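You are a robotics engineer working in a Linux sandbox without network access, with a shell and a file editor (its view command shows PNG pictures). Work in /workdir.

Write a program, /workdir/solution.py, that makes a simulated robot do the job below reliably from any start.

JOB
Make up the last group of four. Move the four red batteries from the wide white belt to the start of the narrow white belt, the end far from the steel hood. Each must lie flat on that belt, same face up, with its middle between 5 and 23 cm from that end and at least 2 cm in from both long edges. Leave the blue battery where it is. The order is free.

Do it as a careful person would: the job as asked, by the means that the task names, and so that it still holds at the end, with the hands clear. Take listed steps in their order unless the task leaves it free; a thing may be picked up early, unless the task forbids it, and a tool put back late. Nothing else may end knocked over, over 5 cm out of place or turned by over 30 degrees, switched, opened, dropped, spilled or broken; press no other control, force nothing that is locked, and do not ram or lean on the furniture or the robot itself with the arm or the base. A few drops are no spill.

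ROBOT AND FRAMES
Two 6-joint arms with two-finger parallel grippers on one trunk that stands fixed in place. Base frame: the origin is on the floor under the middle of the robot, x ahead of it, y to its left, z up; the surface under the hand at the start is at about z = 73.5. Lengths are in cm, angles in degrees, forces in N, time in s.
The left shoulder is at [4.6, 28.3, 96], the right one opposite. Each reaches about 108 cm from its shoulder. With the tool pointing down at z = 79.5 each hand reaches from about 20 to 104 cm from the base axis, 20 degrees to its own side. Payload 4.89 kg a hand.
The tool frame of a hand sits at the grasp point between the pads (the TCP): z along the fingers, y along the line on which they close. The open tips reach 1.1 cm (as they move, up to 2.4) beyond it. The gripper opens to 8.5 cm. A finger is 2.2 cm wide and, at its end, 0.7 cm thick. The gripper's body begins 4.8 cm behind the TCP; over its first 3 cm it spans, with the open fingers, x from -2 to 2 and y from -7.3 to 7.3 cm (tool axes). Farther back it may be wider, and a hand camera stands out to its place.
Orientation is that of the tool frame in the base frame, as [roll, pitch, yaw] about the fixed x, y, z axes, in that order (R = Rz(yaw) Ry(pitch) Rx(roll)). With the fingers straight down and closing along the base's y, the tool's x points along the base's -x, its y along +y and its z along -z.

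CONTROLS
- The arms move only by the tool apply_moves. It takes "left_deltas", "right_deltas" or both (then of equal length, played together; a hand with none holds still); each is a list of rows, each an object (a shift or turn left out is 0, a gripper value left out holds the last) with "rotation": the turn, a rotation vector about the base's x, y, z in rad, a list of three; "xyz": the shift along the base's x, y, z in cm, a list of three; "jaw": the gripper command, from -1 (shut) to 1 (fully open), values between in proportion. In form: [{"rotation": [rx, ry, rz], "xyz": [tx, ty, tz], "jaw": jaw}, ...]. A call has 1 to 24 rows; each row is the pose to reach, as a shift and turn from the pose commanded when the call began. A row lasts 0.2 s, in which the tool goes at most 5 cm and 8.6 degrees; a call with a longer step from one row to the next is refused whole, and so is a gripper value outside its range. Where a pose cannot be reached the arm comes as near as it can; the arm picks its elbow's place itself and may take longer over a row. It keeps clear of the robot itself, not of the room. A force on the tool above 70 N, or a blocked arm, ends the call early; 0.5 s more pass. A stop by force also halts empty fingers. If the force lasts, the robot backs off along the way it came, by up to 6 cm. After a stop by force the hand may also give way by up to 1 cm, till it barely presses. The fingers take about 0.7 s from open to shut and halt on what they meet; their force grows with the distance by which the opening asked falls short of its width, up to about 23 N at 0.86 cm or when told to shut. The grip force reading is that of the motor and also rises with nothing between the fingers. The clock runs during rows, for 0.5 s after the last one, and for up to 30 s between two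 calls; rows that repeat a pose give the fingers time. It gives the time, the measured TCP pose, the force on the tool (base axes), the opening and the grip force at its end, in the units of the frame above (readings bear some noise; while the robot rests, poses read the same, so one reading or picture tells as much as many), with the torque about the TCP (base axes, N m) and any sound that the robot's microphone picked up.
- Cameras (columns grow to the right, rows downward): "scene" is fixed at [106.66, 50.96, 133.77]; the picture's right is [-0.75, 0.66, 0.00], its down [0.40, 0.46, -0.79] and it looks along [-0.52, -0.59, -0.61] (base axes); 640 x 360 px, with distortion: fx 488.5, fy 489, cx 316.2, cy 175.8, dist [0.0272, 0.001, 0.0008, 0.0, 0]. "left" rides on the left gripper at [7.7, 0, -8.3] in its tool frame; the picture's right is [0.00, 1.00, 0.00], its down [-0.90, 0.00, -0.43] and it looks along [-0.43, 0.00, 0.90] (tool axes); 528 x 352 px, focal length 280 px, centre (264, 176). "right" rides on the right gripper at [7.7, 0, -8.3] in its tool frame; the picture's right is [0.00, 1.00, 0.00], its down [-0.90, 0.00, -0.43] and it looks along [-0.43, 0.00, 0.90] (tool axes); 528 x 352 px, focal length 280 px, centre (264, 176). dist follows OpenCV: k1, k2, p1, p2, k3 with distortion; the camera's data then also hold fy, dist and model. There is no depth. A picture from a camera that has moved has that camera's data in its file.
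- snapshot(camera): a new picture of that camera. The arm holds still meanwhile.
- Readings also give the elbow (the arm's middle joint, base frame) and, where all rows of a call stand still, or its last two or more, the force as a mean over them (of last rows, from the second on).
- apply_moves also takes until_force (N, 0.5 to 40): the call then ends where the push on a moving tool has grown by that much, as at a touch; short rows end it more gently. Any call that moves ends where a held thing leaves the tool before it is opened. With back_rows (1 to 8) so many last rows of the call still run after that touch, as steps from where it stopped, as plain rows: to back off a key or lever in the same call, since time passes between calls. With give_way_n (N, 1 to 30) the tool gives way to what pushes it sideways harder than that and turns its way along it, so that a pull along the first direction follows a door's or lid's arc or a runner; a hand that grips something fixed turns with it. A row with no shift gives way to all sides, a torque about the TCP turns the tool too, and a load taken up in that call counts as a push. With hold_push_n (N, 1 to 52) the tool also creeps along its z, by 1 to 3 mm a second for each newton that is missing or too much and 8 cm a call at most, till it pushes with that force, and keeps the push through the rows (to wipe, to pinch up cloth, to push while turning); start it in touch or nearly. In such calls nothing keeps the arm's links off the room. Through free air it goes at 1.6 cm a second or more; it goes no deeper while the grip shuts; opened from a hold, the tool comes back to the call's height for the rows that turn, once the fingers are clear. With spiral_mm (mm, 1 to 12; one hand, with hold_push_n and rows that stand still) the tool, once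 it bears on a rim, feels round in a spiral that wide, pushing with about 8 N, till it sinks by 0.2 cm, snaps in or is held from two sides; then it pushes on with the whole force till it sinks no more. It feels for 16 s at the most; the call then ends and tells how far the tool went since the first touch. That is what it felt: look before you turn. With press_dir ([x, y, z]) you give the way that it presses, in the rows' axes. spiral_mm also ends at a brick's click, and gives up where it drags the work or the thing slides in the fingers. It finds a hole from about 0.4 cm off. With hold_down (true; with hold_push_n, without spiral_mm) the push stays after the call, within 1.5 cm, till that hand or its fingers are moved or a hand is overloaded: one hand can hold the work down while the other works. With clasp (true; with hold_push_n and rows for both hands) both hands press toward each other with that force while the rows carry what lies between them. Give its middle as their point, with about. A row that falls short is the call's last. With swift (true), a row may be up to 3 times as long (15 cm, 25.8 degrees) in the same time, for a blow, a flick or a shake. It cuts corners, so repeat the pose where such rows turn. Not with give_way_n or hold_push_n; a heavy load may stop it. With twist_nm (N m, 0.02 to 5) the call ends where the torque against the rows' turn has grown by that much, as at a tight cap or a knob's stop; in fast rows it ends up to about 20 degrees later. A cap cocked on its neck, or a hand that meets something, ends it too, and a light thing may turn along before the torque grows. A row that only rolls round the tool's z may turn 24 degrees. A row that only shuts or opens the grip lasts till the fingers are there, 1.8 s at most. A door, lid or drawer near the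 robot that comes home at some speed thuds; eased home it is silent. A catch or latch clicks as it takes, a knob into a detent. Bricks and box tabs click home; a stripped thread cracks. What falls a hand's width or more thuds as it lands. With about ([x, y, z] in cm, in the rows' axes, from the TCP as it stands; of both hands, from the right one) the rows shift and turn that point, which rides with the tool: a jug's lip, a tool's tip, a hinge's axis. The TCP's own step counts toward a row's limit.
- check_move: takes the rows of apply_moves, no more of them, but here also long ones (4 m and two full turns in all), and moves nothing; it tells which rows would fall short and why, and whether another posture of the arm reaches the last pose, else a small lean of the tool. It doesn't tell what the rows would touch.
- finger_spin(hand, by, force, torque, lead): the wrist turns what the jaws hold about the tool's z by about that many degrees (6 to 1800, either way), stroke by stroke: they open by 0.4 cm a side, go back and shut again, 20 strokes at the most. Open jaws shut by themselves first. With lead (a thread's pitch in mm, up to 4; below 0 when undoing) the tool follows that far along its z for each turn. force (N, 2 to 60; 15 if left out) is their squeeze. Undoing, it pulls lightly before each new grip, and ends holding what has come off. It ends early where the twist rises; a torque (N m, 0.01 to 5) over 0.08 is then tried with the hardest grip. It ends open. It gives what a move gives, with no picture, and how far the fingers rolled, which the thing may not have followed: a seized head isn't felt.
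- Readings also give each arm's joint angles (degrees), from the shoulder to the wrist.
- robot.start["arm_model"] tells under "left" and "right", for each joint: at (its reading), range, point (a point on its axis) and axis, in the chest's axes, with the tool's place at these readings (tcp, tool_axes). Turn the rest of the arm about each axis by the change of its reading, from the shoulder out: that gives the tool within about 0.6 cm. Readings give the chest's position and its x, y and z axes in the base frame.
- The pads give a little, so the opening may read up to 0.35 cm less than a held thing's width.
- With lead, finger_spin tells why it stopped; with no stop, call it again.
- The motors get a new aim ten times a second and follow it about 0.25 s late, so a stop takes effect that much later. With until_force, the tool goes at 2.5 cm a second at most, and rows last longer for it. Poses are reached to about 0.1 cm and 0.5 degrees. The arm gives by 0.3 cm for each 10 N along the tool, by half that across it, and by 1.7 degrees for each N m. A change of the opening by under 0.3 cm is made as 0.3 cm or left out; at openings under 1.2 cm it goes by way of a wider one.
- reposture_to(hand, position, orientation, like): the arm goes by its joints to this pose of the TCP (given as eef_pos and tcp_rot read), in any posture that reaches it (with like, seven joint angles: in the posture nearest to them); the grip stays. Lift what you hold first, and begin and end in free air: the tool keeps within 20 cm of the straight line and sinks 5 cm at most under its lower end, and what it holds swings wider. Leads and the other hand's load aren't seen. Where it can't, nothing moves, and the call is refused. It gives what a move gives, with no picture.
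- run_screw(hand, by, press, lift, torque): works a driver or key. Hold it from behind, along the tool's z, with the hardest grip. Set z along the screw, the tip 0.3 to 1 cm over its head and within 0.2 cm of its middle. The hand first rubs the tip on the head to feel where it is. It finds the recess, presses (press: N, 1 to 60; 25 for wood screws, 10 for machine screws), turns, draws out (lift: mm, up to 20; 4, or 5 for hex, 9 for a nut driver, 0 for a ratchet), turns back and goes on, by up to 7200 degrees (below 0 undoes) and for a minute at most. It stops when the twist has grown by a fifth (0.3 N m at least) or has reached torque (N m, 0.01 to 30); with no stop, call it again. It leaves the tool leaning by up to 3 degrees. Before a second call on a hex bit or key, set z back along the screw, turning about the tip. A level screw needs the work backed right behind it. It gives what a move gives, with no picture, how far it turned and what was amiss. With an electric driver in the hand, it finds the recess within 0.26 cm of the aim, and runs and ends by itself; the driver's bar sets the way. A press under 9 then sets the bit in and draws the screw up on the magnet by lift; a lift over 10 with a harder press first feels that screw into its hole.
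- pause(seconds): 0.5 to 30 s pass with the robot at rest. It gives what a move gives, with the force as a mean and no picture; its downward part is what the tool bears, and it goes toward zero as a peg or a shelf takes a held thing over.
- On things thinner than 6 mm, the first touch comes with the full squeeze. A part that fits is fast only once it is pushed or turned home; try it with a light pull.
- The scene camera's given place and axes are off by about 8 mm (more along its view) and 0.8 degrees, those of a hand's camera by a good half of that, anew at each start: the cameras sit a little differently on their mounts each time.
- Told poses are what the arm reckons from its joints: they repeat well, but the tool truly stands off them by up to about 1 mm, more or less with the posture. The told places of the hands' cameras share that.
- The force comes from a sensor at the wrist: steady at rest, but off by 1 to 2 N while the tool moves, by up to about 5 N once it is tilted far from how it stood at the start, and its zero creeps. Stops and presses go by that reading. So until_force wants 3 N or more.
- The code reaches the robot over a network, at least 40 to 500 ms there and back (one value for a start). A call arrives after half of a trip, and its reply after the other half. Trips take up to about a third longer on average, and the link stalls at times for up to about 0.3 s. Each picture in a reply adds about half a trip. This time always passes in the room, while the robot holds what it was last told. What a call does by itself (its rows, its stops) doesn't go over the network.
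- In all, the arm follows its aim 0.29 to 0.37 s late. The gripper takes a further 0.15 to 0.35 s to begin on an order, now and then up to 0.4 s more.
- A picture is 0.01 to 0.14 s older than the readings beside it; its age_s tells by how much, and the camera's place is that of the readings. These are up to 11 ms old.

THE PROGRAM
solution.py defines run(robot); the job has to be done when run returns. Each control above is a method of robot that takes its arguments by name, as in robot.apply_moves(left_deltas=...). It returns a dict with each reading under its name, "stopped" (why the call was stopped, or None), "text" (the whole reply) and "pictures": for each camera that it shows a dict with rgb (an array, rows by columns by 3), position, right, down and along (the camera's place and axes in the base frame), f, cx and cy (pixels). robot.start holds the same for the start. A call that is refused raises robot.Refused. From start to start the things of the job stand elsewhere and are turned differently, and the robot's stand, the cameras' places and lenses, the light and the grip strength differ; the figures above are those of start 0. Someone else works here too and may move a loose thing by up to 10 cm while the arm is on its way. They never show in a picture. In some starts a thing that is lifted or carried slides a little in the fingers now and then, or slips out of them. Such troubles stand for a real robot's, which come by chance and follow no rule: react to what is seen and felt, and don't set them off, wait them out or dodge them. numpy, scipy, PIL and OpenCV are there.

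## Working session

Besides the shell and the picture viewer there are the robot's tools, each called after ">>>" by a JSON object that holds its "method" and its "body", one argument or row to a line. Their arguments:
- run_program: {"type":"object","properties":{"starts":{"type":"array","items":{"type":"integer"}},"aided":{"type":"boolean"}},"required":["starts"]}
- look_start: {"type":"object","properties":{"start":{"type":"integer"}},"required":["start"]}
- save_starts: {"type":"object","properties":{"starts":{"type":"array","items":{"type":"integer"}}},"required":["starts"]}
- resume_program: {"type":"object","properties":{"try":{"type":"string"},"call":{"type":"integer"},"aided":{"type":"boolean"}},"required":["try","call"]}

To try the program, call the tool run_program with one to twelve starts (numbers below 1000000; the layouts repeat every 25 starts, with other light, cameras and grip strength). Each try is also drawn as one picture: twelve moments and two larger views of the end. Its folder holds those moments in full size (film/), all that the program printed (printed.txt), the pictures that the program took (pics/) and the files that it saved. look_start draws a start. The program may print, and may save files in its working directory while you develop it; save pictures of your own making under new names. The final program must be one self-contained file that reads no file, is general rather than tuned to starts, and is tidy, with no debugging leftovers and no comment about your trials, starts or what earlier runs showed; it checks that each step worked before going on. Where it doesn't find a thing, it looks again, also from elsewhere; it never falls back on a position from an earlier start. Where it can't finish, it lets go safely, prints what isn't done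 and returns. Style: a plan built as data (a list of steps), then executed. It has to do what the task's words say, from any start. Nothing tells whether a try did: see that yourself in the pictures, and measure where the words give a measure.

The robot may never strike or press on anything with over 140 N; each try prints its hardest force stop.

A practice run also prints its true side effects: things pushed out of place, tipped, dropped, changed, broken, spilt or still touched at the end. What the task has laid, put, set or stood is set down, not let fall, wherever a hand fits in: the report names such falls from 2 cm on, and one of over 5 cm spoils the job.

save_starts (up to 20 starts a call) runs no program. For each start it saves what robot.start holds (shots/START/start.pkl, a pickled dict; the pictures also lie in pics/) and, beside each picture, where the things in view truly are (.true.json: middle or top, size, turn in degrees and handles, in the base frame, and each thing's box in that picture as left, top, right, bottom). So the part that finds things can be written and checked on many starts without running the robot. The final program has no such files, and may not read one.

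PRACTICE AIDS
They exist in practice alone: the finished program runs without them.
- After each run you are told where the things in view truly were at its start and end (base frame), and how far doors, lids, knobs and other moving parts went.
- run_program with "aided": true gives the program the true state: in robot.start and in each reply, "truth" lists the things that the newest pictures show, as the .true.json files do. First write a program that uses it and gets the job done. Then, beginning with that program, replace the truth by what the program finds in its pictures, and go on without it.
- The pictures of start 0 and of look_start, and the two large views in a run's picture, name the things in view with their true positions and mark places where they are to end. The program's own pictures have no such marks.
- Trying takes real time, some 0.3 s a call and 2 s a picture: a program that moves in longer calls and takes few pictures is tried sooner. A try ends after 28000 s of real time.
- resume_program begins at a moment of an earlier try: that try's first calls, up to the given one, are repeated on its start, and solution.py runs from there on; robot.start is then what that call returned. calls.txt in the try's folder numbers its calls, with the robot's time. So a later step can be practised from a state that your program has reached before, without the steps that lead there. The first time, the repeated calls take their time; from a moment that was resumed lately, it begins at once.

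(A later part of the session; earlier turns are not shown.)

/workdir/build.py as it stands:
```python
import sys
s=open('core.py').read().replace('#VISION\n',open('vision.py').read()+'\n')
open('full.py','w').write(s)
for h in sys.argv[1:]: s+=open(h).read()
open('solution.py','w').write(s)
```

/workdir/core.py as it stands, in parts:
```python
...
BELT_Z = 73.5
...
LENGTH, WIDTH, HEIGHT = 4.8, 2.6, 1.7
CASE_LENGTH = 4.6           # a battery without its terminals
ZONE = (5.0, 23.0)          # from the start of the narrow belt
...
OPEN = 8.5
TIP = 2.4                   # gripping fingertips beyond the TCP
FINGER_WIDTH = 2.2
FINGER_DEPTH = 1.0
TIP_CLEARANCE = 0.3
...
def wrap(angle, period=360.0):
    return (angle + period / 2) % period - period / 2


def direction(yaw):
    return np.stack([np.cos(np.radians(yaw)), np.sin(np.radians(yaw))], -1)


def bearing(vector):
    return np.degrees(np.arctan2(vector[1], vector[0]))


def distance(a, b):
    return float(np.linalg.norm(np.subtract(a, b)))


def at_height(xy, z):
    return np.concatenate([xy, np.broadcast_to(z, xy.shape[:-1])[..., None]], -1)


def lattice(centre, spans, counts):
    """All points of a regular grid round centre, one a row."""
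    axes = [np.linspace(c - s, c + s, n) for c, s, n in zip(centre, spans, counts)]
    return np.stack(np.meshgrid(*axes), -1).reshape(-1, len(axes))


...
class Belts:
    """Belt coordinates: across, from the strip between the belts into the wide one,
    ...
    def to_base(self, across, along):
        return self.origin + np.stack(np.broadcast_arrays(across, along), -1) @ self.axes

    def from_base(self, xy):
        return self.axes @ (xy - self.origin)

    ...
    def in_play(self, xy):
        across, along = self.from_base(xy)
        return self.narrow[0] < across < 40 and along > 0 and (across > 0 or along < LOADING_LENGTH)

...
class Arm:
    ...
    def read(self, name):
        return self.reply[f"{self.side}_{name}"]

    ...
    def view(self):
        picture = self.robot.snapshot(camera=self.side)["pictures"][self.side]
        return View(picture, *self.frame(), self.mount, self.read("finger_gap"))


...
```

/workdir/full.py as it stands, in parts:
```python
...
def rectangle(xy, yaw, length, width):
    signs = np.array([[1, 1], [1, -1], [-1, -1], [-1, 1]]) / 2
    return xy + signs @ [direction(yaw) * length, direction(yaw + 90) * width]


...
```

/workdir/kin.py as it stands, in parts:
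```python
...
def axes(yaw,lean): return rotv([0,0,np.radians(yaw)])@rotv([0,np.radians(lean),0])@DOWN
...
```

```bash
cd /workdir; cat > vision.py <<'E'
# ---------------------------------------------------------------- vision

class View:
    """A hand camera's picture; mount corrects the camera's place (tool axes) and roll (rad)."""

    def __init__(self, picture, tcp, tool, mount, gap):
        self.rgb = np.asarray(picture["rgb"], np.float32)
        self.focal = np.array([picture["f"], picture.get("fy", picture["f"])])
        self.centre = np.array([picture["cx"], picture["cy"]]) - 0.5
        if picture.get("dist") is not None:
            lens = np.vstack([np.c_[np.diag(self.focal), self.centre], [0, 0, 1]])
            self.rgb = cv2.undistort(self.rgb, lens, np.asarray(picture["dist"], float))
        self.grey = self.rgb.mean(2)
        self.tcp, self.tool = tcp, tool
        self.position = picture["position"] + tool @ mount[:3]
        roll = Rotation.from_rotvec(np.multiply(picture["along"], mount[3]))
        self.axes = roll.apply([picture["right"], picture["down"], picture["along"]])
        self.clear = self.clear_of_fingers(gap)

    def project(self, points):
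        local = (points - self.position) @ self.axes.T
        return self.centre + self.focal * local[..., :2] / np.maximum(local[..., 2:], 0.1)

    def sample(self, image, points):
        return map_coordinates(image, np.moveaxis(self.project(points), -1, 0)[::-1], order=1)

    def pixel_size(self, xy):
        return distance(np.r_[xy, BELT_Z], self.position) / self.focal[0]

    def clear_of_fingers(self, gap):
        mask = np.ones(self.grey.shape, np.float32)
        tip = np.interp(gap, *zip(*TIP_AT_GAP))
        for side, (half, depth, behind) in itertools.product((-1, 1), FINGER_BOXES):
            corners = np.array([(x, side * (gap / 2 + y), z) for x in (-half, half)
                                for y in (-0.1, depth) for z in (tip - behind, -4.0)])
            outline = cv2.convexHull(self.project(self.tcp + corners @ self.tool.T).astype(np.int32))
            cv2.fillConvexPoly(mask, outline, 0)
        return mask

    def shows(self, xy):
        """Whether a battery at xy would be in plain view."""
        around = lattice(np.r_[xy, BELT_Z + HEIGHT / 2], (2.5, 2.5, HEIGHT / 2), (5, 5, 2))
        return self.sample(self.clear, around).mean() > 0.9

    def ground(self, cell):
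        """A square grid of points on the belts' plane that covers the picture."""
        height = self.position[2] - BELT_Z
        middle = self.position[:2] + self.axes[2, :2] * height
        count = int(1.4 * height / cell)
        points = lattice(middle, [count * cell] * 2, [2 * count + 1] * 2)
        return at_height(points.reshape(2 * count + 1, -1, 2), BELT_Z)


def blurred(image, sigma):
    return cv2.GaussianBlur(image, (0, 0), sigma)


def disc(diameter):
    return cv2.getStructuringElement(cv2.MORPH_ELLIPSE, (int(diameter) | 1,) * 2)


def find_mount(view):
    """The shift and roll of the camera that put the open fingers' outline where it is seen."""
    inner, outer, half, tip = OPEN / 2, OPEN / 2 + 0.75, 1.0, TIP_AT_GAP[-1][1]
    edges = [((half, inner + 0.1, tip), (half, outer - 0.1, tip), (0.7, 0, 0.7)),
             ((half - 0.3, inner, tip), (0.3 - half, inner, tip), (0, -1, 0)),
             ((-half, inner, tip - 0.3), (-half, inner, tip - 3), (0, -1, 0)),
             ((half, outer, tip - 0.2), (half, outer, tip - 1.1), (0, 1, 0))]
    mirrors = ([1, 1, 1], [1, -1, 1])
    points = view.tcp + np.vstack([np.linspace(a, b, 8) * m for a, b, _ in edges for m in mirrors]) @ view.tool.T
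    outward = np.vstack([np.tile(n, (8, 1)) * m for _, _, n in edges for m in mirrors]) @ view.tool.T
    swing = np.cross(view.axes[2], points - view.position)
    mount = np.zeros(4)
    for shift, shifts, roll, rolls, reach in ((1.8, 19, 0, 1, 0.2), (0.4, 9, 0.024, 5, 0.1),
                                              (0.12, 7, 0.008, 5, 0.05), (0.04, 5, 0.003, 3, 0.05)):
        trials = lattice(mount, [shift] * 3 + [roll], [shifts] * 3 + [rolls])
        seen = points - (trials[:, :3] @ view.tool.T)[:, None] - trials[:, None, 3:] * swing
        image = blurred(view.grey, 12 * reach)
        contrast = view.sample(image, seen + reach * outward) - view.sample(image, seen - reach * outward)
        best = contrast.mean(1).argmax()
        mount = trials[best]
    DBG['mount']=np.percentile(contrast[best], 20) / np.median(view.grey)
    return mount if np.percentile(contrast[best], 20) > 0.1 * np.median(view.grey) else None


def first_drop(profile, steps, share):
    """Where a brightness profile first falls under a share of what it was just before."""
    for index in range(20, len(profile)):
        if profile[index] < share * np.median(profile[index - 20:index]):
            return steps[index] if profile[index:index + 3].min() > 0 else None
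    return None


def find_belts(view):
    """The dark strip between the belts, the narrow belt's edges and its start, or None."""
    cell = 0.2
    image = np.where(view.clear > 0, view.grey + 1, np.nan).astype(np.float32)
    ground = view.ground(cell)
    top = blurred(view.sample(view.grey * view.clear, ground), 1)
    flanks = np.minimum(np.roll(top, 7, 1), np.roll(top, -7, 1))
    far_flanks = np.minimum(np.roll(top, 30, 1), np.roll(top, -30, 1))
    white = 0.6 * np.percentile(view.grey, 85)
    strip = ground[(top < 0.55 * flanks) & (flanks > white) & (far_flanks > white)][:, :2]
    if len(strip) < 200:
        return None
    votes = [(np.bincount(np.abs(strip @ direction(yaw)).astype(int)), yaw) for yaw in range(-30, 31)]
    counts, yaw = max(votes, key=lambda vote: vote[0].max())
    origin = (counts.argmax() + 0.5) * direction(yaw)
    for _ in range(3):
        line = strip[np.abs((strip - origin) @ direction(yaw)) < 1.2]
        origin = line.mean(0)
        yaw = wrap(bearing(np.linalg.eigh(np.cov(line.T))[1][:, 0]), 180)
    rough = Belts(origin, yaw, None)

    def band(across, along):
        return view.sample(image, at_height(rough.to_base(across, along), BELT_Z))

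    under_camera = rough.from_base(view.position[:2])[1]
    steps = under_camera + 8 - np.arange(0, 60, 0.1)
    start = first_drop(np.median(band(np.linspace(-14, -2, 25)[:, None], steps), 0), steps, 0.6)
    if start is None:
        return None
    along = start + np.linspace(3, 30, 55)[:, None]
    outwards, inwards = -6 - np.arange(0, 22, 0.1), -6 + np.arange(0, 8, 0.1)
    narrow = [first_drop(np.median(band(steps, along), 0), steps, share)
              for steps, share in ((outwards, 0.85), (inwards, 0.6))]
    if None in narrow or not 15 < narrow[1] - narrow[0] < 24:
        return None
    return Belts(rough.to_base(0, start), yaw, narrow)


def unlike_belt(view):
    """For each pixel, its colour as a logarithm of the belt's colour round it."""
    small = cv2.resize(view.rgb, None, fx=0.25, fy=0.25, interpolation=cv2.INTER_AREA)
    size = 4.6 * view.focal[0] / (view.position[2] - BELT_Z - HEIGHT) / 4
    belt = blurred(cv2.morphologyEx(cv2.medianBlur(small, 5), cv2.MORPH_CLOSE, disc(size)), 1.5)
    return np.log((view.rgb + 8) / (cv2.resize(belt, view.grey.shape[::-1]) + 8))


def outline_contrast(view, image, poses, reach, size=(CASE_LENGTH, WIDTH, HEIGHT)):
    """For each pose (x, y, yaw) and side of a battery, how much image rises into its outline."""
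    sides = []
    for quarter in range(4):
        outward, sideways = direction(poses[:, 2] + 90 * quarter), direction(poses[:, 2] + 90 * quarter + 90)
        middle = poses[:, :2] + outward * size[quarter % 2] / 2
        hidden = ((view.position[:2] - middle) * outward).sum(1) < 0
        spread = np.linspace(-0.4, 0.4, 7)[:, None] * size[1 - quarter % 2]
        edge = middle[:, None] + sideways[:, None] * spread
        z = BELT_Z + size[2] * hidden[:, None]
        inside, outside = (view.sample(image, at_height(edge + shift * outward[:, None], z))
                           for shift in (-reach, reach))
        sides.append((inside - outside).mean(1))
    return np.stack(sides, 1)


def fit_battery(view, image, xy, size=(CASE_LENGTH, WIDTH, HEIGHT)):
    pose, pixel = np.r_[xy, 0], view.pixel_size(xy)
    for shift, shifts, turn, turns, reach in ((1.4, 9, 84, 15, 0.45), (0.4, 7, 12, 7, 0.25), (0.12, 5, 4, 9, 0.12)):
        reach = max(reach, 1.5 * pixel)
        trials = lattice(pose, (shift, shift, turn), (shifts, shifts, turns))
        contrast = outline_contrast(view, blurred(image, 0.5 * reach / pixel), trials, reach, size)
        best = (contrast @ [1, 1.6, 1, 1.6]).argmax()
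        pose = trials[best]
    return pose, contrast[best]


def find_batteries(view):
    """The batteries in a picture, from fitting their outline to whatever isn't belt."""
    cell = 0.2
    colour = unlike_belt(view)
    marks = np.minimum(np.abs(colour).max(2) / 0.8, 1)
    marks = cv2.morphologyEx(marks, cv2.MORPH_CLOSE, disc(0.5 * view.focal[0] / (view.position[2] - BELT_Z)))
    ground = view.ground(cell) + [0, 0, HEIGHT / 2]
    density = blurred(view.sample(marks * view.clear, ground), 1.2 / cell)
    peaks = (density == cv2.dilate(density, disc(2.4 / cell))) & (density > 0.2)
    DBG['marks']=marks; DBG['c']=[]
    found = []
    for xy in ground[peaks][:, :2]:
        if not DBG['belts'].in_play(xy): continue
        pose, contrast = fit_battery(view, marks, xy)
        spots = lattice((0, 0), (0.45 * CASE_LENGTH, 0.45 * WIDTH), (15, 9))
        spots = pose[:2] + spots @ [direction(pose[2]), direction(pose[2] + 90)]
        body = np.vstack([at_height(spots, BELT_Z + z) for z in (0.3, HEIGHT)])
        blue = view.sample(blurred(colour[..., 2] - colour[..., 0], 1), body)
        red = view.sample(blurred(colour[..., 0] - colour[..., 1], 1), body)
        DBG['c'].append(dict(pose=pose,con=contrast,clear=view.sample(view.clear,body).mean(),fill=view.sample(marks,body).mean(),blue=np.percentile(blue,75),red=np.percentile(red,[25,50,75])))
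    return found
DBG={}
E
python3 - <<'E'
s=open('/workdir/core.py').read()
s=s.replace('''FINGER_WIDTH = 2.2
''','''TIP_AT_GAP = ((3.0, 2.4), (5.5, 2.05), (7.0, 1.7), (OPEN, 1.1))
FINGER_BOXES = ((1.2, 0.9, -0.1), (1.0, 1.8, 1.5), (2.0, 6.0, 3.8))     # half width, depth, behind the tip
FINGER_WIDTH = 2.2
''')
open('/workdir/core.py','w').write(s)
E
python3 build.py
cat > ev.py <<'E'
import pickle,glob,sys,time,numpy as np,cv2,full as F
np.set_printoptions(suppress=True,linewidth=200,precision=2)
C=[];miss=[]
for f in sorted(sum((glob.glob(a+'/log.pkl') for a in sys.argv[1:]),[])):
    L=pickle.load(open(f,'rb')); M={'left':np.zeros(4),'right':np.zeros(4)}
    g=[t for e in L for t in e['truth'] if 'belt' in t['name']][0]['top']
    F.DBG['belts']=F.Belts(np.array([g[0]+10,g[1]+14]),0.,(-19.5,-.5))
    for k,e in enumerate(L):
        v=F.View(e['p'],*e['frame'],M[e['side']],e['gap']); t0=time.time()
        if e['step']=='calibrate':
            m=F.find_mount(v); print(f,'mount',m,round(F.DBG['mount'],2)); M[e['side']]=m
        elif 'belts' in e['step']:
            b=F.find_belts(v); print(f,e['step'],b and (b.to_base(np.mean(b.narrow),14)-g[:2],round(b.yaw,2),np.array(b.narrow)))
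        elif e['step']!='carry':
            F.find_batteries(v); T=[t for t in e['truth'] if 'batt' in t['name']]
            for c in F.DBG['c']:
                t=min(T,key=lambda t:F.distance(t['centre'][:2],c['pose'][:2]))
                c.update(err=c['pose'][:2]-t['centre'][:2],eyaw=F.wrap(c['pose'][2]-t['yaw']-90,180),name=t['name'],f=f,k=k,step=e['step'],shows=v.shows(c['pose'][:2]),px=v.pixel_size(c['pose'][:2]),uv=v.project(np.r_[c['pose'][:2],74.4]),dt=time.time()-t0); C.append(c)
            for t in T:
                if v.shows(t['centre'][:2]) and F.DBG['belts'].in_play(np.array(t['centre'][:2])) and not any(F.distance(t['centre'][:2],c['pose'][:2])<1.2 for c in F.DBG['c']): miss.append((f,k,t['centre']))
pickle.dump(C,open('tmp/C.pkl','wb')); print('miss',miss)
E
python3 ev.py 'runs/004*'
cat > ev2.py <<'E'
import pickle,numpy as np
np.set_printoptions(suppress=True,linewidth=200,precision=2)
C=pickle.load(open('tmp/C.pkl','rb'))
P=[0,1,5,50,95,99,100]
G=[c for c in C if np.linalg.norm(c['err'])<1.2 and c['clear']>.97]; B=[c for c in C if np.linalg.norm(c['err'])>=1.2 and c['clear']>.97]
print(len(G),len(B),np.mean([c['dt'] for c in C]))
for n,S in(('good',G),('bad',B)):
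    for k,fn in dict(mean=lambda c:c['con'].mean(),mn=lambda c:c['con'].min(),second=lambda c:np.sort(c['con'])[1],fill=lambda c:c['fill']).items(): print(n,k,np.percentile([fn(c) for c in S],P))
for nm in('block battery','lithium battery'):
    S=[c for c in G if c['name']==nm]; print(nm,'blue',np.percentile([c['blue'] for c in S],P),'red',np.percentile([c['red'] for c in S],P,axis=0).T)
for lo,hi in((0,.08),(.08,.14),(.14,1)):
    S=[c for c in G if lo<c['px']<=hi]; print(lo,len(S),np.percentile([np.linalg.norm(c['err']) for c in S],P),np.percentile([abs(c['eyaw']) for c in S],P))
E
python3 ev2.py
```

```text
runs/004_start1/log.pkl locate_belts (array([ 0.29, -0.46]), np.float64(0.29), array([-17.9,  -0.3]))
runs/004_start1/log.pkl mount [-0.22  0.1  -0.28  0.  ] 0.36
runs/004_start1/log.pkl mount [-0.32 -0.02  0.34  0.  ] 0.39
runs/004_start1/log.pkl measure_belts (array([ 0.36, -0.1 ]), np.float64(0.09), array([-18. ,  -0.3]))
runs/004_start13/log.pkl locate_belts (array([-0.  , -0.08]), np.float64(0.25), array([-18. ,  -0.3]))
runs/004_start13/log.pkl mount [-0.2  0.3  0.4  0. ] 0.41
runs/004_start13/log.pkl mount [-0.18  0.24  0.42  0.  ] 0.42
runs/004_start13/log.pkl measure_belts (array([0.01, 0.09]), np.float64(-0.01), array([-17.9,  -0.3]))
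runs/004_start15/log.pkl locate_belts (array([0.47, 0.23]), np.float64(-0.35), array([-17.9,  -0.3]))
runs/004_start15/log.pkl mount [ 0.22 -0.08  0.08 -0.01] 0.45
runs/004_start15/log.pkl mount [ 0.26 -0.2  -0.16 -0.  ] 0.46
runs/004_start15/log.pkl measure_belts (array([0.07, 0.11]), np.float64(-0.0), array([-18. ,  -0.3]))
runs/004_start3/log.pkl locate_belts (array([0.22, 0.12]), np.float64(-0.59), array([-18. ,  -0.3]))
runs/004_start3/log.pkl mount [-0.12 -0.16  0.12 -0.01] 0.33
runs/004_start3/log.pkl mount [-0.14  0.32  0.18  0.  ] 0.3
runs/004_start3/log.pkl measure_belts (array([ 0.05, -0.18]), np.float64(-0.11), array([-18. ,  -0.4]))
runs/004_start4/log.pkl locate_belts (array([-0.25, -0.47]), np.float64(0.18), array([-17.4,  -0.3]))
runs/004_start4/log.pkl mount [ 0.6  -0.46 -1.14  0.  ] 0.4
runs/004_start4/log.pkl mount [ 0.    0.14 -0.14  0.01] 0.51
runs/004_start4/log.pkl measure_belts (array([-0.41, -0.27]), np.float64(-0.12), array([-17.8,  -0.3]))
runs/004_start8/log.pkl locate_belts (array([0.74, 0.95]), np.float64(-0.13), array([-18.4,  -0.3]))
runs/004_start8/log.pkl mount None 0.01
runs/004_start8/log.pkl mount [-0.34 -0.22  0.36  0.01] 0.42Traceback (most recent call last):
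  File "/workdir/ev.py", line 9, in <module>
    v=F.View(e['p'],*e['frame'],M[e['side']],e['gap']); t0=time.time()
  File "/workdir/full.py", line 159, in __init__
    self.position = picture["position"] + tool @ mount[:3]
                                                 ~~~~~^^^^
TypeError: 'NoneType' object is not subscriptable
Traceback (most recent call last):
  File "/workdir/ev2.py", line 3, in <module>
    C=pickle.load(open('tmp/C.pkl','rb'))
                  ~~~~^^^^^^^^^^^^^^^^^^
FileNotFoundError: [Errno 2] No such file or directory: 'tmp/C.pkl'
```

```bash
cd /workdir; sed -i "s/    DBG\['mount'\]=np/    DBG['m']=mount; DBG['uv']=view.project(seen[best]); DBG['mount']=np/" vision.py; python3 build.py; cat > t.py <<'E'
import pickle,numpy as np,cv2,full as F
L=pickle.load(open('runs/004_start8/log.pkl','rb')); e=L[1]
v=F.View(e['p'],*e['frame'],np.zeros(4),e['gap']); F.find_mount(v); print(F.DBG['m'])
v=F.View(e['p'],*e['frame'],F.DBG['m'],e['gap'])
im=e['p']['rgb'].copy(); im[v.clear==0,2]=150
im=cv2.resize(im,None,fx=2,fy=2)
for u in F.DBG['uv']: cv2.circle(im,tuple((u*2+1).astype(int)),2,(255,0,0),-1)
cv2.imwrite('tmp/g.png',im[...,::-1])
E
python3 t.py
```

```text
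[ 0.02  -0.16   1.46  -0.005]
```

View /workdir/tmp/g.png

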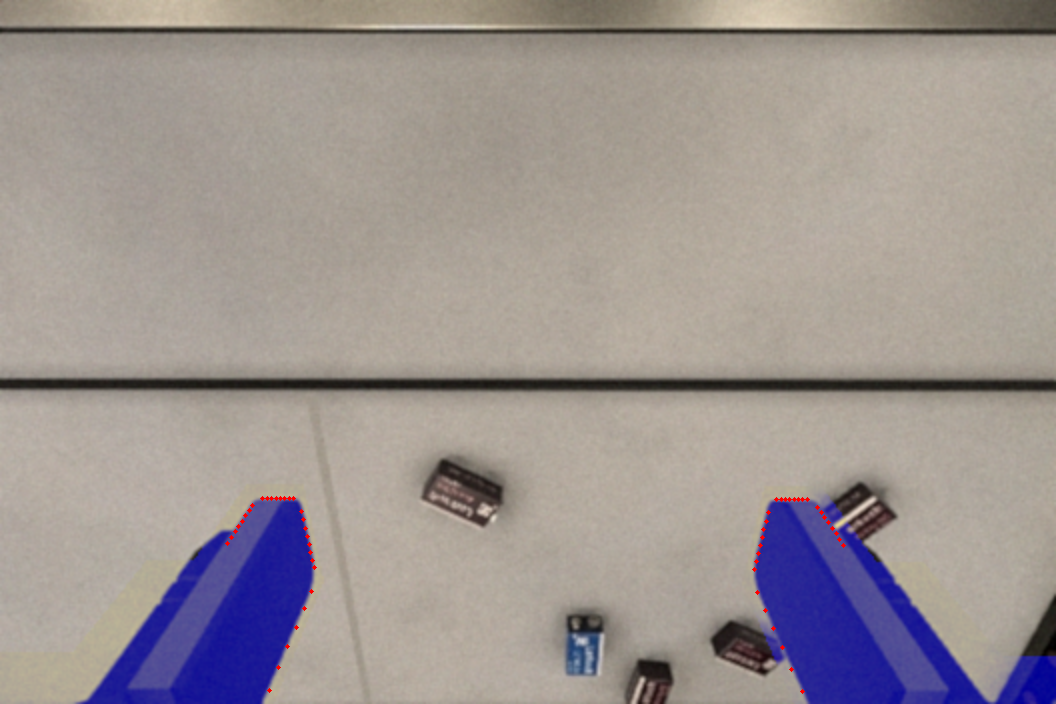

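```bash
cd /workdir; python3 - <<'E'
s=open('vision.py').read()
s=s.replace("for a, b, _ in edges for m in mirrors","for m in mirrors for a, b, _ in edges").replace("for _, _, n in edges for m in mirrors","for m in mirrors for _, _, n in edges")
s=s.replace("np.percentile(contrast[best], 20) > 0.1 *","np.percentile(contrast[best].reshape(2, -1), 40, axis=1).min() > 0.2 *").replace("np.percentile(contrast[best], 20) /","np.percentile(contrast[best].reshape(2, -1), 40, axis=1).min() /")
open('vision.py','w').write(s)
s=open('core.py').read()
s=s.replace("(1.0, 1.8, 1.5)","(1.1, 1.8, 1.0)")
open('core.py','w').write(s)
E
python3 build.py; python3 ev.py 'runs/004*' | tail -4; python3 ev2.py
```

```text
runs/004_start8/log.pkl mount [ 0.02 -0.16  1.46 -0.01] 0.46
runs/004_start8/log.pkl mount [-0.34 -0.22  0.36  0.01] 0.49
runs/004_start8/log.pkl measure_belts (array([ 0.11, -0.1 ]), np.float64(0.14), array([-18. ,  -0.3]))
miss [('runs/004_start1/log.pkl', 21, [85.4, 15.8, 74.4]), ('runs/004_start13/log.pkl', 17, [101.6, 15.7, 74.4]), ('runs/004_start3/log.pkl', 17, [92.6, 21.9, 74.4]), ('runs/004_start4/log.pkl', 25, [103.0, 14.5, 74.4]), ('runs/004_start4/log.pkl', 25, [97.5, 7.3, 74.4]), ('runs/004_start4/log.pkl', 29, [103.0, 14.5, 74.4]), ('runs/004_start8/log.pkl', 13, [96.7, 17.2, 74.4]), ('runs/004_start8/log.pkl', 21, [79.2, 23.7, 74.4])]
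282 350 0.10666362996004065
good mean [0.13 0.16 0.23 0.42 0.58 0.63 0.67]
good mn [-0.1  -0.01  0.03  0.18  0.47  0.52  0.58]
good second [0.05 0.06 0.12 0.34 0.54 0.6  0.63]
good fill [0.27 0.33 0.39 0.86 0.98 1.   1.  ]
bad mean [0.06 0.06 0.12 0.2  0.32 0.59 0.62]
bad mn [-0.05 -0.03 -0.    0.    0.13  0.44  0.5 ]
bad second [-0.   -0.   -0.    0.    0.16  0.52  0.58]
bad fill [0.1  0.15 0.16 0.23 0.68 0.78 0.99]
block battery blue [-0.16 -0.14 -0.12 -0.06  0.    0.02  0.03] red [[-0.01 -0.01  0.01  0.08  0.14  0.17  0.21]
 [-0.    0.01  0.02  0.13  0.25  0.27  0.31]
 [ 0.01  0.01  0.04  0.18  0.42  0.56  0.65]]
lithium battery blue [0.17 0.18 0.24 0.57 1.2  1.36 1.4 ] red [[-0.82 -0.8  -0.68 -0.26 -0.11 -0.07 -0.06]
 [-0.37 -0.36 -0.31 -0.2  -0.08 -0.    0.02]
 [-0.15 -0.15 -0.14 -0.09 -0.04  0.04  0.06]]
0 126 [0.04 0.06 0.07 0.32 0.61 1.08 1.11] [ 0.  0.  0.  1.  4. 45. 51.]
0.08 64 [0.02 0.02 0.04 0.26 0.82 0.97 1.02] [ 0.    0.    0.    1.   28.   43.85 47.  ]
0.14 92 [0.02 0.03 0.06 0.37 0.96 1.01 1.12] [0.  0.  0.  1.  3.9 7.  7. ]
```

```bash
cd /workdir; cat > show.py <<'E'
import pickle,numpy as np,cv2,full as F,functools
@functools.lru_cache(4)
def load(f):
    L=pickle.load(open(f,'rb')); M={}
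    for e in L:
        if e['step']=='calibrate': M[e['side']]=F.find_mount(F.View(e['p'],*e['frame'],np.zeros(4),e['gap']))
    return L,M
def tile(f,k,xy,yaw=None,txt=''):
    L,M=load(f); e=L[k]; v=F.View(e['p'],*e['frame'],M[e['side']],e['gap'])
    c=v.project(np.r_[xy[:2],74.4]); s=200/(10/v.pixel_size(xy[:2])); A=np.array([[s,0,100-s*c[0]],[0,s,100-s*c[1]]])
    im=cv2.warpAffine(e['p']['rgb'],A,(200,200),flags=cv2.INTER_CUBIC)
    if yaw is not None:
        cv2.polylines(im,[((v.project(F.at_height(F.rectangle(xy[:2],yaw,4.6,2.6),75.2))-c)*s+100).astype(np.int32)],True,(0,255,0))
    cv2.putText(im,f"{f.split('/')[1][-7:]} {k} {txt}",(2,12),0,.4,(255,255,0)); return im
def sheet(T,n=8):
    while len(T)%n:T.append(T[0]*0)
    cv2.imwrite('tmp/g.png',np.vstack([np.hstack(T[i:i+n]) for i in range(0,len(T),n)])[...,::-1])
if __name__=='__main__':
    C=pickle.load(open('tmp/C.pkl','rb')); T=[]
    for c in C:
        e=np.linalg.norm(c['err'])
        if c['clear']>.97 and (.95<e<3 or (e<1.2 and (abs(c['eyaw'])>8 or c['con'].mean()<.2)) or (e>3 and np.sort(c['con'])[1]>.15 and c['blue']<.1)): T.append(tile(c['f'],c['k'],c['pose'],c['pose'][2],'e%.1f c%.2f'%(e,c['con'].mean())))
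    print(len(T)); sheet(T[:40])
E
python3 show.py
```

```text
37
```

View /workdir/tmp/g.png

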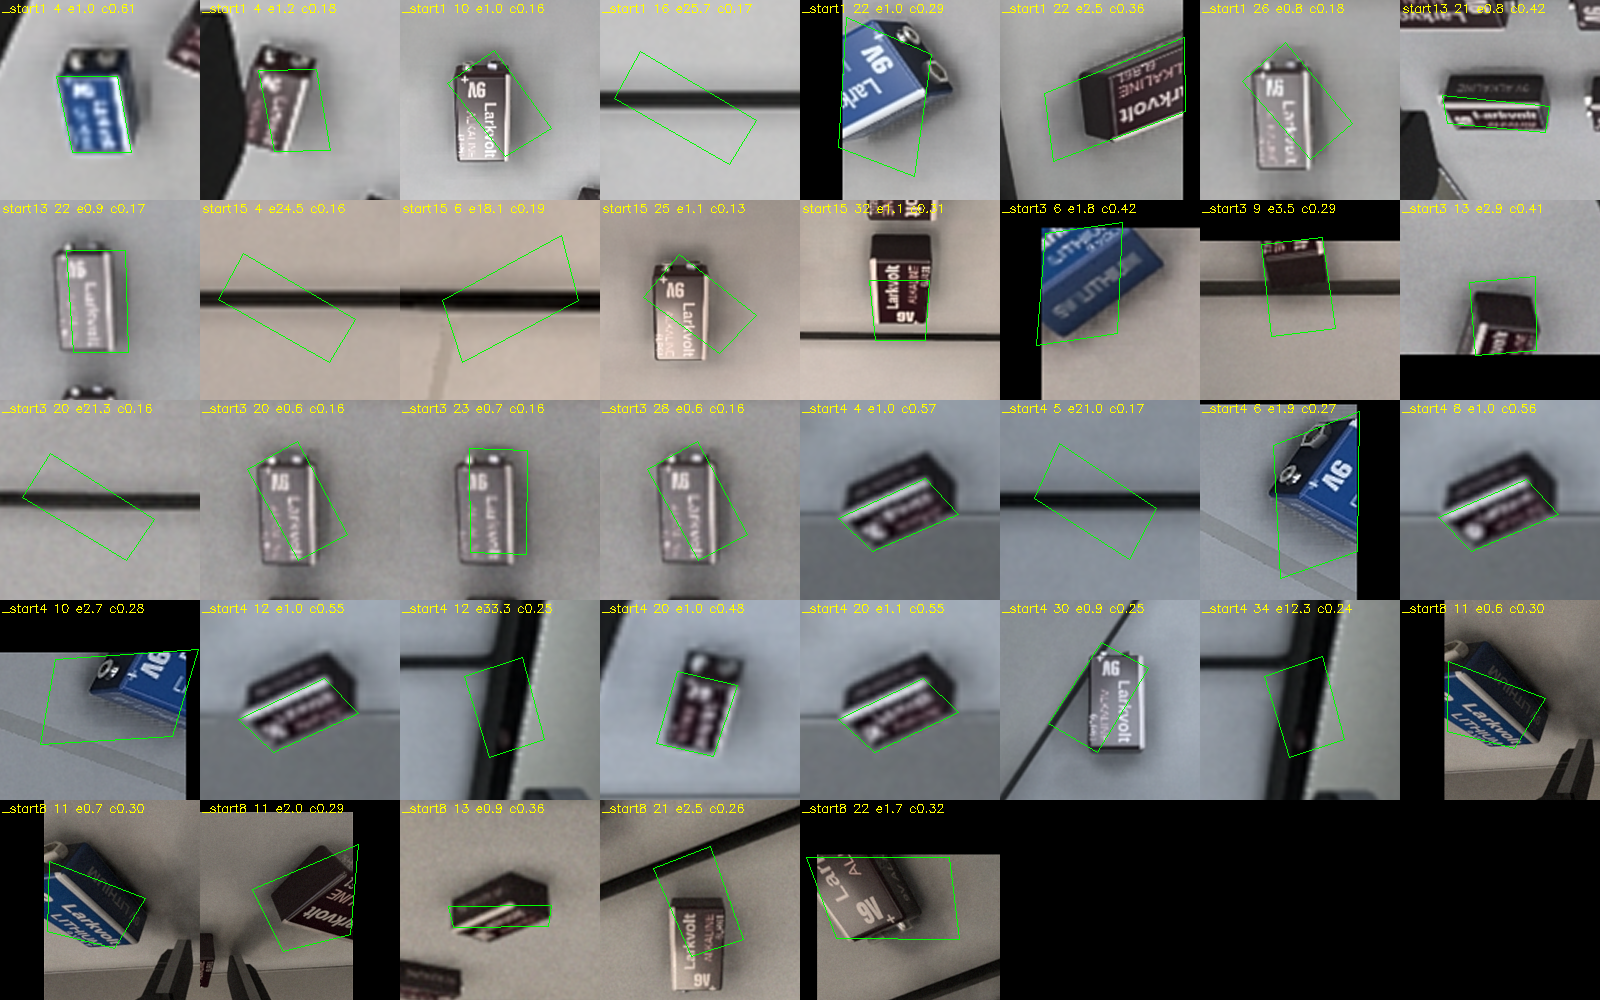

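```bash
cd /workdir; python3 - <<'E'
s=open('vision.py').read()
s=s[:s.index('def unlike_belt')]
a=s.index('    def shows(self'); b=s.index('    def ground(self'); s=s[:a]+s[b:]
s+='''class BeltMap:
    """A picture laid out on the belts, with rows along them, and the batteries in it."""

    def __init__(self, view, belts):
        self.belts = belts
        self.nadir, self.height = view.position[:2], view.position[2] - BELT_Z
        self.cell = cell = max(0.08, self.height / view.focal[0])
        reach = 1.5 * self.height
        self.corner = belts.from_base(self.nadir) - reach
        steps = np.arange(0, 2 * reach, cell)
        across, along = self.corner[0] + steps[:, None], self.corner[1] + steps
        ground = belts.to_base(across, along)
        pixels = view.project(at_height(ground, BELT_Z)).astype(np.float32)
        rgb, clear = (cv2.remap(image, pixels, None, cv2.INTER_LINEAR) for image in (view.rgb, view.clear))
        clear *= np.linalg.norm(ground - self.nadir, axis=2) < reach
        light = np.log(blurred(rgb * clear[..., None], 0.7) + 8)
        self.clear = cv2.erode(clear * (along > 0) * (across > belts.narrow[0] - 1), disc(5))

        # Whatever is the same for a good way along the belts is belt, strip or rail.
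        bare = cv2.morphologyEx(cv2.blur(light, (5, 1)), cv2.MORPH_CLOSE, np.ones((1, int(10 / cell) | 1)))
        self.colour = (light - bare) * self.clear[..., None]
        self.shade = self.colour.mean(2)
        # Under glare a battery is as bright as a shadow, but unlike one it has sharp detail.
        detail = np.abs(self.shade - blurred(self.shade, 2))
        marks = np.maximum(np.abs(self.colour).max(2) / P['d'] - P['d0'], detail / P['e'] - P['e0'])
        self.marks = cv2.morphologyEx(np.clip(marks, 0, 1), cv2.MORPH_CLOSE, disc(P['c'] / cell))

    def sample(self, image, xy, z):
        """Values of a map where points at z above the belts show in it."""
        scale = self.height / (self.height - np.asarray(z, float))[..., None]
        cells = (self.belts.from_base(self.nadir + (xy - self.nadir) * scale) - self.corner) / self.cell
        return map_coordinates(image, np.moveaxis(cells, -1, 0), order=1)

    def over_body(self, image, xy, yaw, margin):
        spots = lattice((0, 0), (CASE[0] / 2 + margin, CASE[1] / 2 + margin), (15, 9))
        return self.sample(image, xy + spots @ [direction(yaw), direction(yaw + 90)], [[0], [HEIGHT]])

    def shows(self, xy, yaw, margin):
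        return self.over_body(self.clear, xy, yaw, margin).min() > 0.5

    def rise(self, image, poses, reach, size, outline=True):
        """For each pose (x, y, yaw), how a map rises inwards over the four sides of a box."""
        image = blurred(image, 0.5 * reach / self.cell)
        sides = []
        for quarter in range(4):
            outward, sideways = (direction(poses[:, 2] + 90 * turn) for turn in (quarter, quarter + 1))
            middle = poses[:, :2] + outward * size[quarter % 2] / 2
            foot_shows = ((self.nadir - middle) * outward).sum(1) > 0
            z = np.where(foot_shows & outline, 0, size[2])[:, None]
            edge = middle[:, None] + sideways[:, None] * np.linspace(-0.42, 0.42, 8)[:, None] * size[1 - quarter % 2]
            inside, outside = (self.sample(image, edge + way * reach * outward[:, None], z) for way in (-1, 1))
            sides.append((inside - outside).mean(1))
        return np.stack(sides, 1)

    def fit(self, xy, size):
        """The pose near xy at which a box has the best outline, and how good each side is."""
        pose = np.r_[xy, 0]
        for spans, counts, reach in (((1.5, 1.5, 84), (9, 9, 15), 0.6), ((0.45, 0.45, 12), (7, 7, 7), 0.4),
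                                     ((0.12, 0.12, 4), (5, 5, 9), 0.3)):
            trials = lattice(pose, spans, counts)
            rise = self.rise(self.marks, trials, max(reach, 2.5 * self.cell), np.add(size, np.array([1, 1, 0]) * P['g'] * self.cell))
            best = (rise @ [size[1], size[0], size[1], size[0]]).argmax()
            pose = trials[best]
        return pose, rise[best]

    def batteries(self):
        density = blurred(self.marks, 1.2 / self.cell)
        peaks = (density == cv2.dilate(density, disc(2.4 / self.cell))) & (density > 0.25)
        DBG['c']=[]
        for peak in np.argwhere(peaks):
            ground = self.belts.to_base(*(self.corner + peak * self.cell))
            pose, rise = self.fit(ground + (self.nadir - ground) * HEIGHT / 2 / self.height, CASE)
            xy, yaw = pose[:2], pose[2]
            blue = self.over_body(self.colour[..., 2] - self.colour[..., 0], xy, yaw, -0.2)
            red = self.over_body(self.colour[..., 0] - self.colour[..., 1], xy, yaw, -0.2)
            if self.belts.in_play(xy): DBG['c'].append(dict(pose=pose,con=rise,clear=self.shows(xy,yaw,.3),fill=self.over_body(self.marks,xy,yaw,-.2).mean(),blue=np.percentile(blue,75),red=np.percentile(red,[25,50,75])))

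P=dict(d=.5,d0=.6,e=.06,e0=.4,c=1.0,g=2)
DBG={}
'''
open('vision.py','w').write(s)
s=open('core.py').read()
s=s.replace("CASE_LENGTH = 4.6           # a battery without its terminals","CASE = (4.6, WIDTH, HEIGHT)     # a battery without its terminals").replace("return self.axes @ (xy - self.origin)","return (xy - self.origin) @ self.axes.T")
open('core.py','w').write(s)
s=open('ev.py').read()
s=s.replace("F.find_batteries(v);","bm=F.BeltMap(v,b); bm.batteries();").replace("shows=v.shows(c['pose'][:2]),","").replace("v.shows(t['centre'][:2])","bm.shows(np.array(t['centre'][:2]),t['yaw']+90,1.2)").replace("; print(f,'mount',m,round(F.DBG['mount'],2))","").replace("; print(f,e['step'],b and (b.to_base(np.mean(b.narrow),14)-g[:2],round(b.yaw,2),np.array(b.narrow)))","")
open('ev.py','w').write(s)
E
python3 build.py; python3 ev.py 'runs/004*' | tail -4; python3 ev2.py; python3 show.py
```

```text
miss []
215 12 0.15851949531953413
good mean [0.62 0.64 0.7  0.81 0.89 0.91 0.93]
good mn [0.03 0.23 0.46 0.73 0.85 0.89 0.9 ]
good second [0.51 0.6  0.68 0.81 0.9  0.92 0.94]
good fill [0.57 0.84 0.93 1.   1.   1.   1.  ]
bad mean [0.25 0.25 0.26 0.72 0.81 0.81 0.81]
bad mn [0.   0.   0.   0.66 0.78 0.8  0.8 ]
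bad second [0.02 0.02 0.02 0.69 0.8  0.8  0.8 ]
bad fill [0.24 0.25 0.26 0.98 0.99 1.   1.  ]
block battery blue [-0.11 -0.1  -0.09 -0.06 -0.    0.01  0.01] red [[-0.   -0.    0.    0.07  0.11  0.12  0.13]
 [ 0.    0.    0.03  0.11  0.19  0.22  0.23]
 [ 0.02  0.03  0.05  0.16  0.34  0.48  0.51]]
lithium battery blue [0.19 0.23 0.38 0.62 0.97 1.1  1.13] red [[-0.64 -0.61 -0.49 -0.28 -0.16 -0.11 -0.09]
 [-0.3  -0.3  -0.29 -0.17 -0.09 -0.07 -0.07]
 [-0.14 -0.14 -0.14 -0.08 -0.04 -0.03 -0.03]]
0 80 [0.05 0.06 0.1  0.21 0.39 0.51 0.51] [0.   0.   0.   1.   2.05 3.   3.  ]
0.08 51 [0.04 0.04 0.05 0.14 0.56 0.58 0.59] [0.  0.  0.  1.  4.  4.5 5. ]
0.14 84 [0.02 0.02 0.04 0.42 1.07 1.14 1.18] [0.   0.   0.   1.   3.   4.17 5.  ]
6
```

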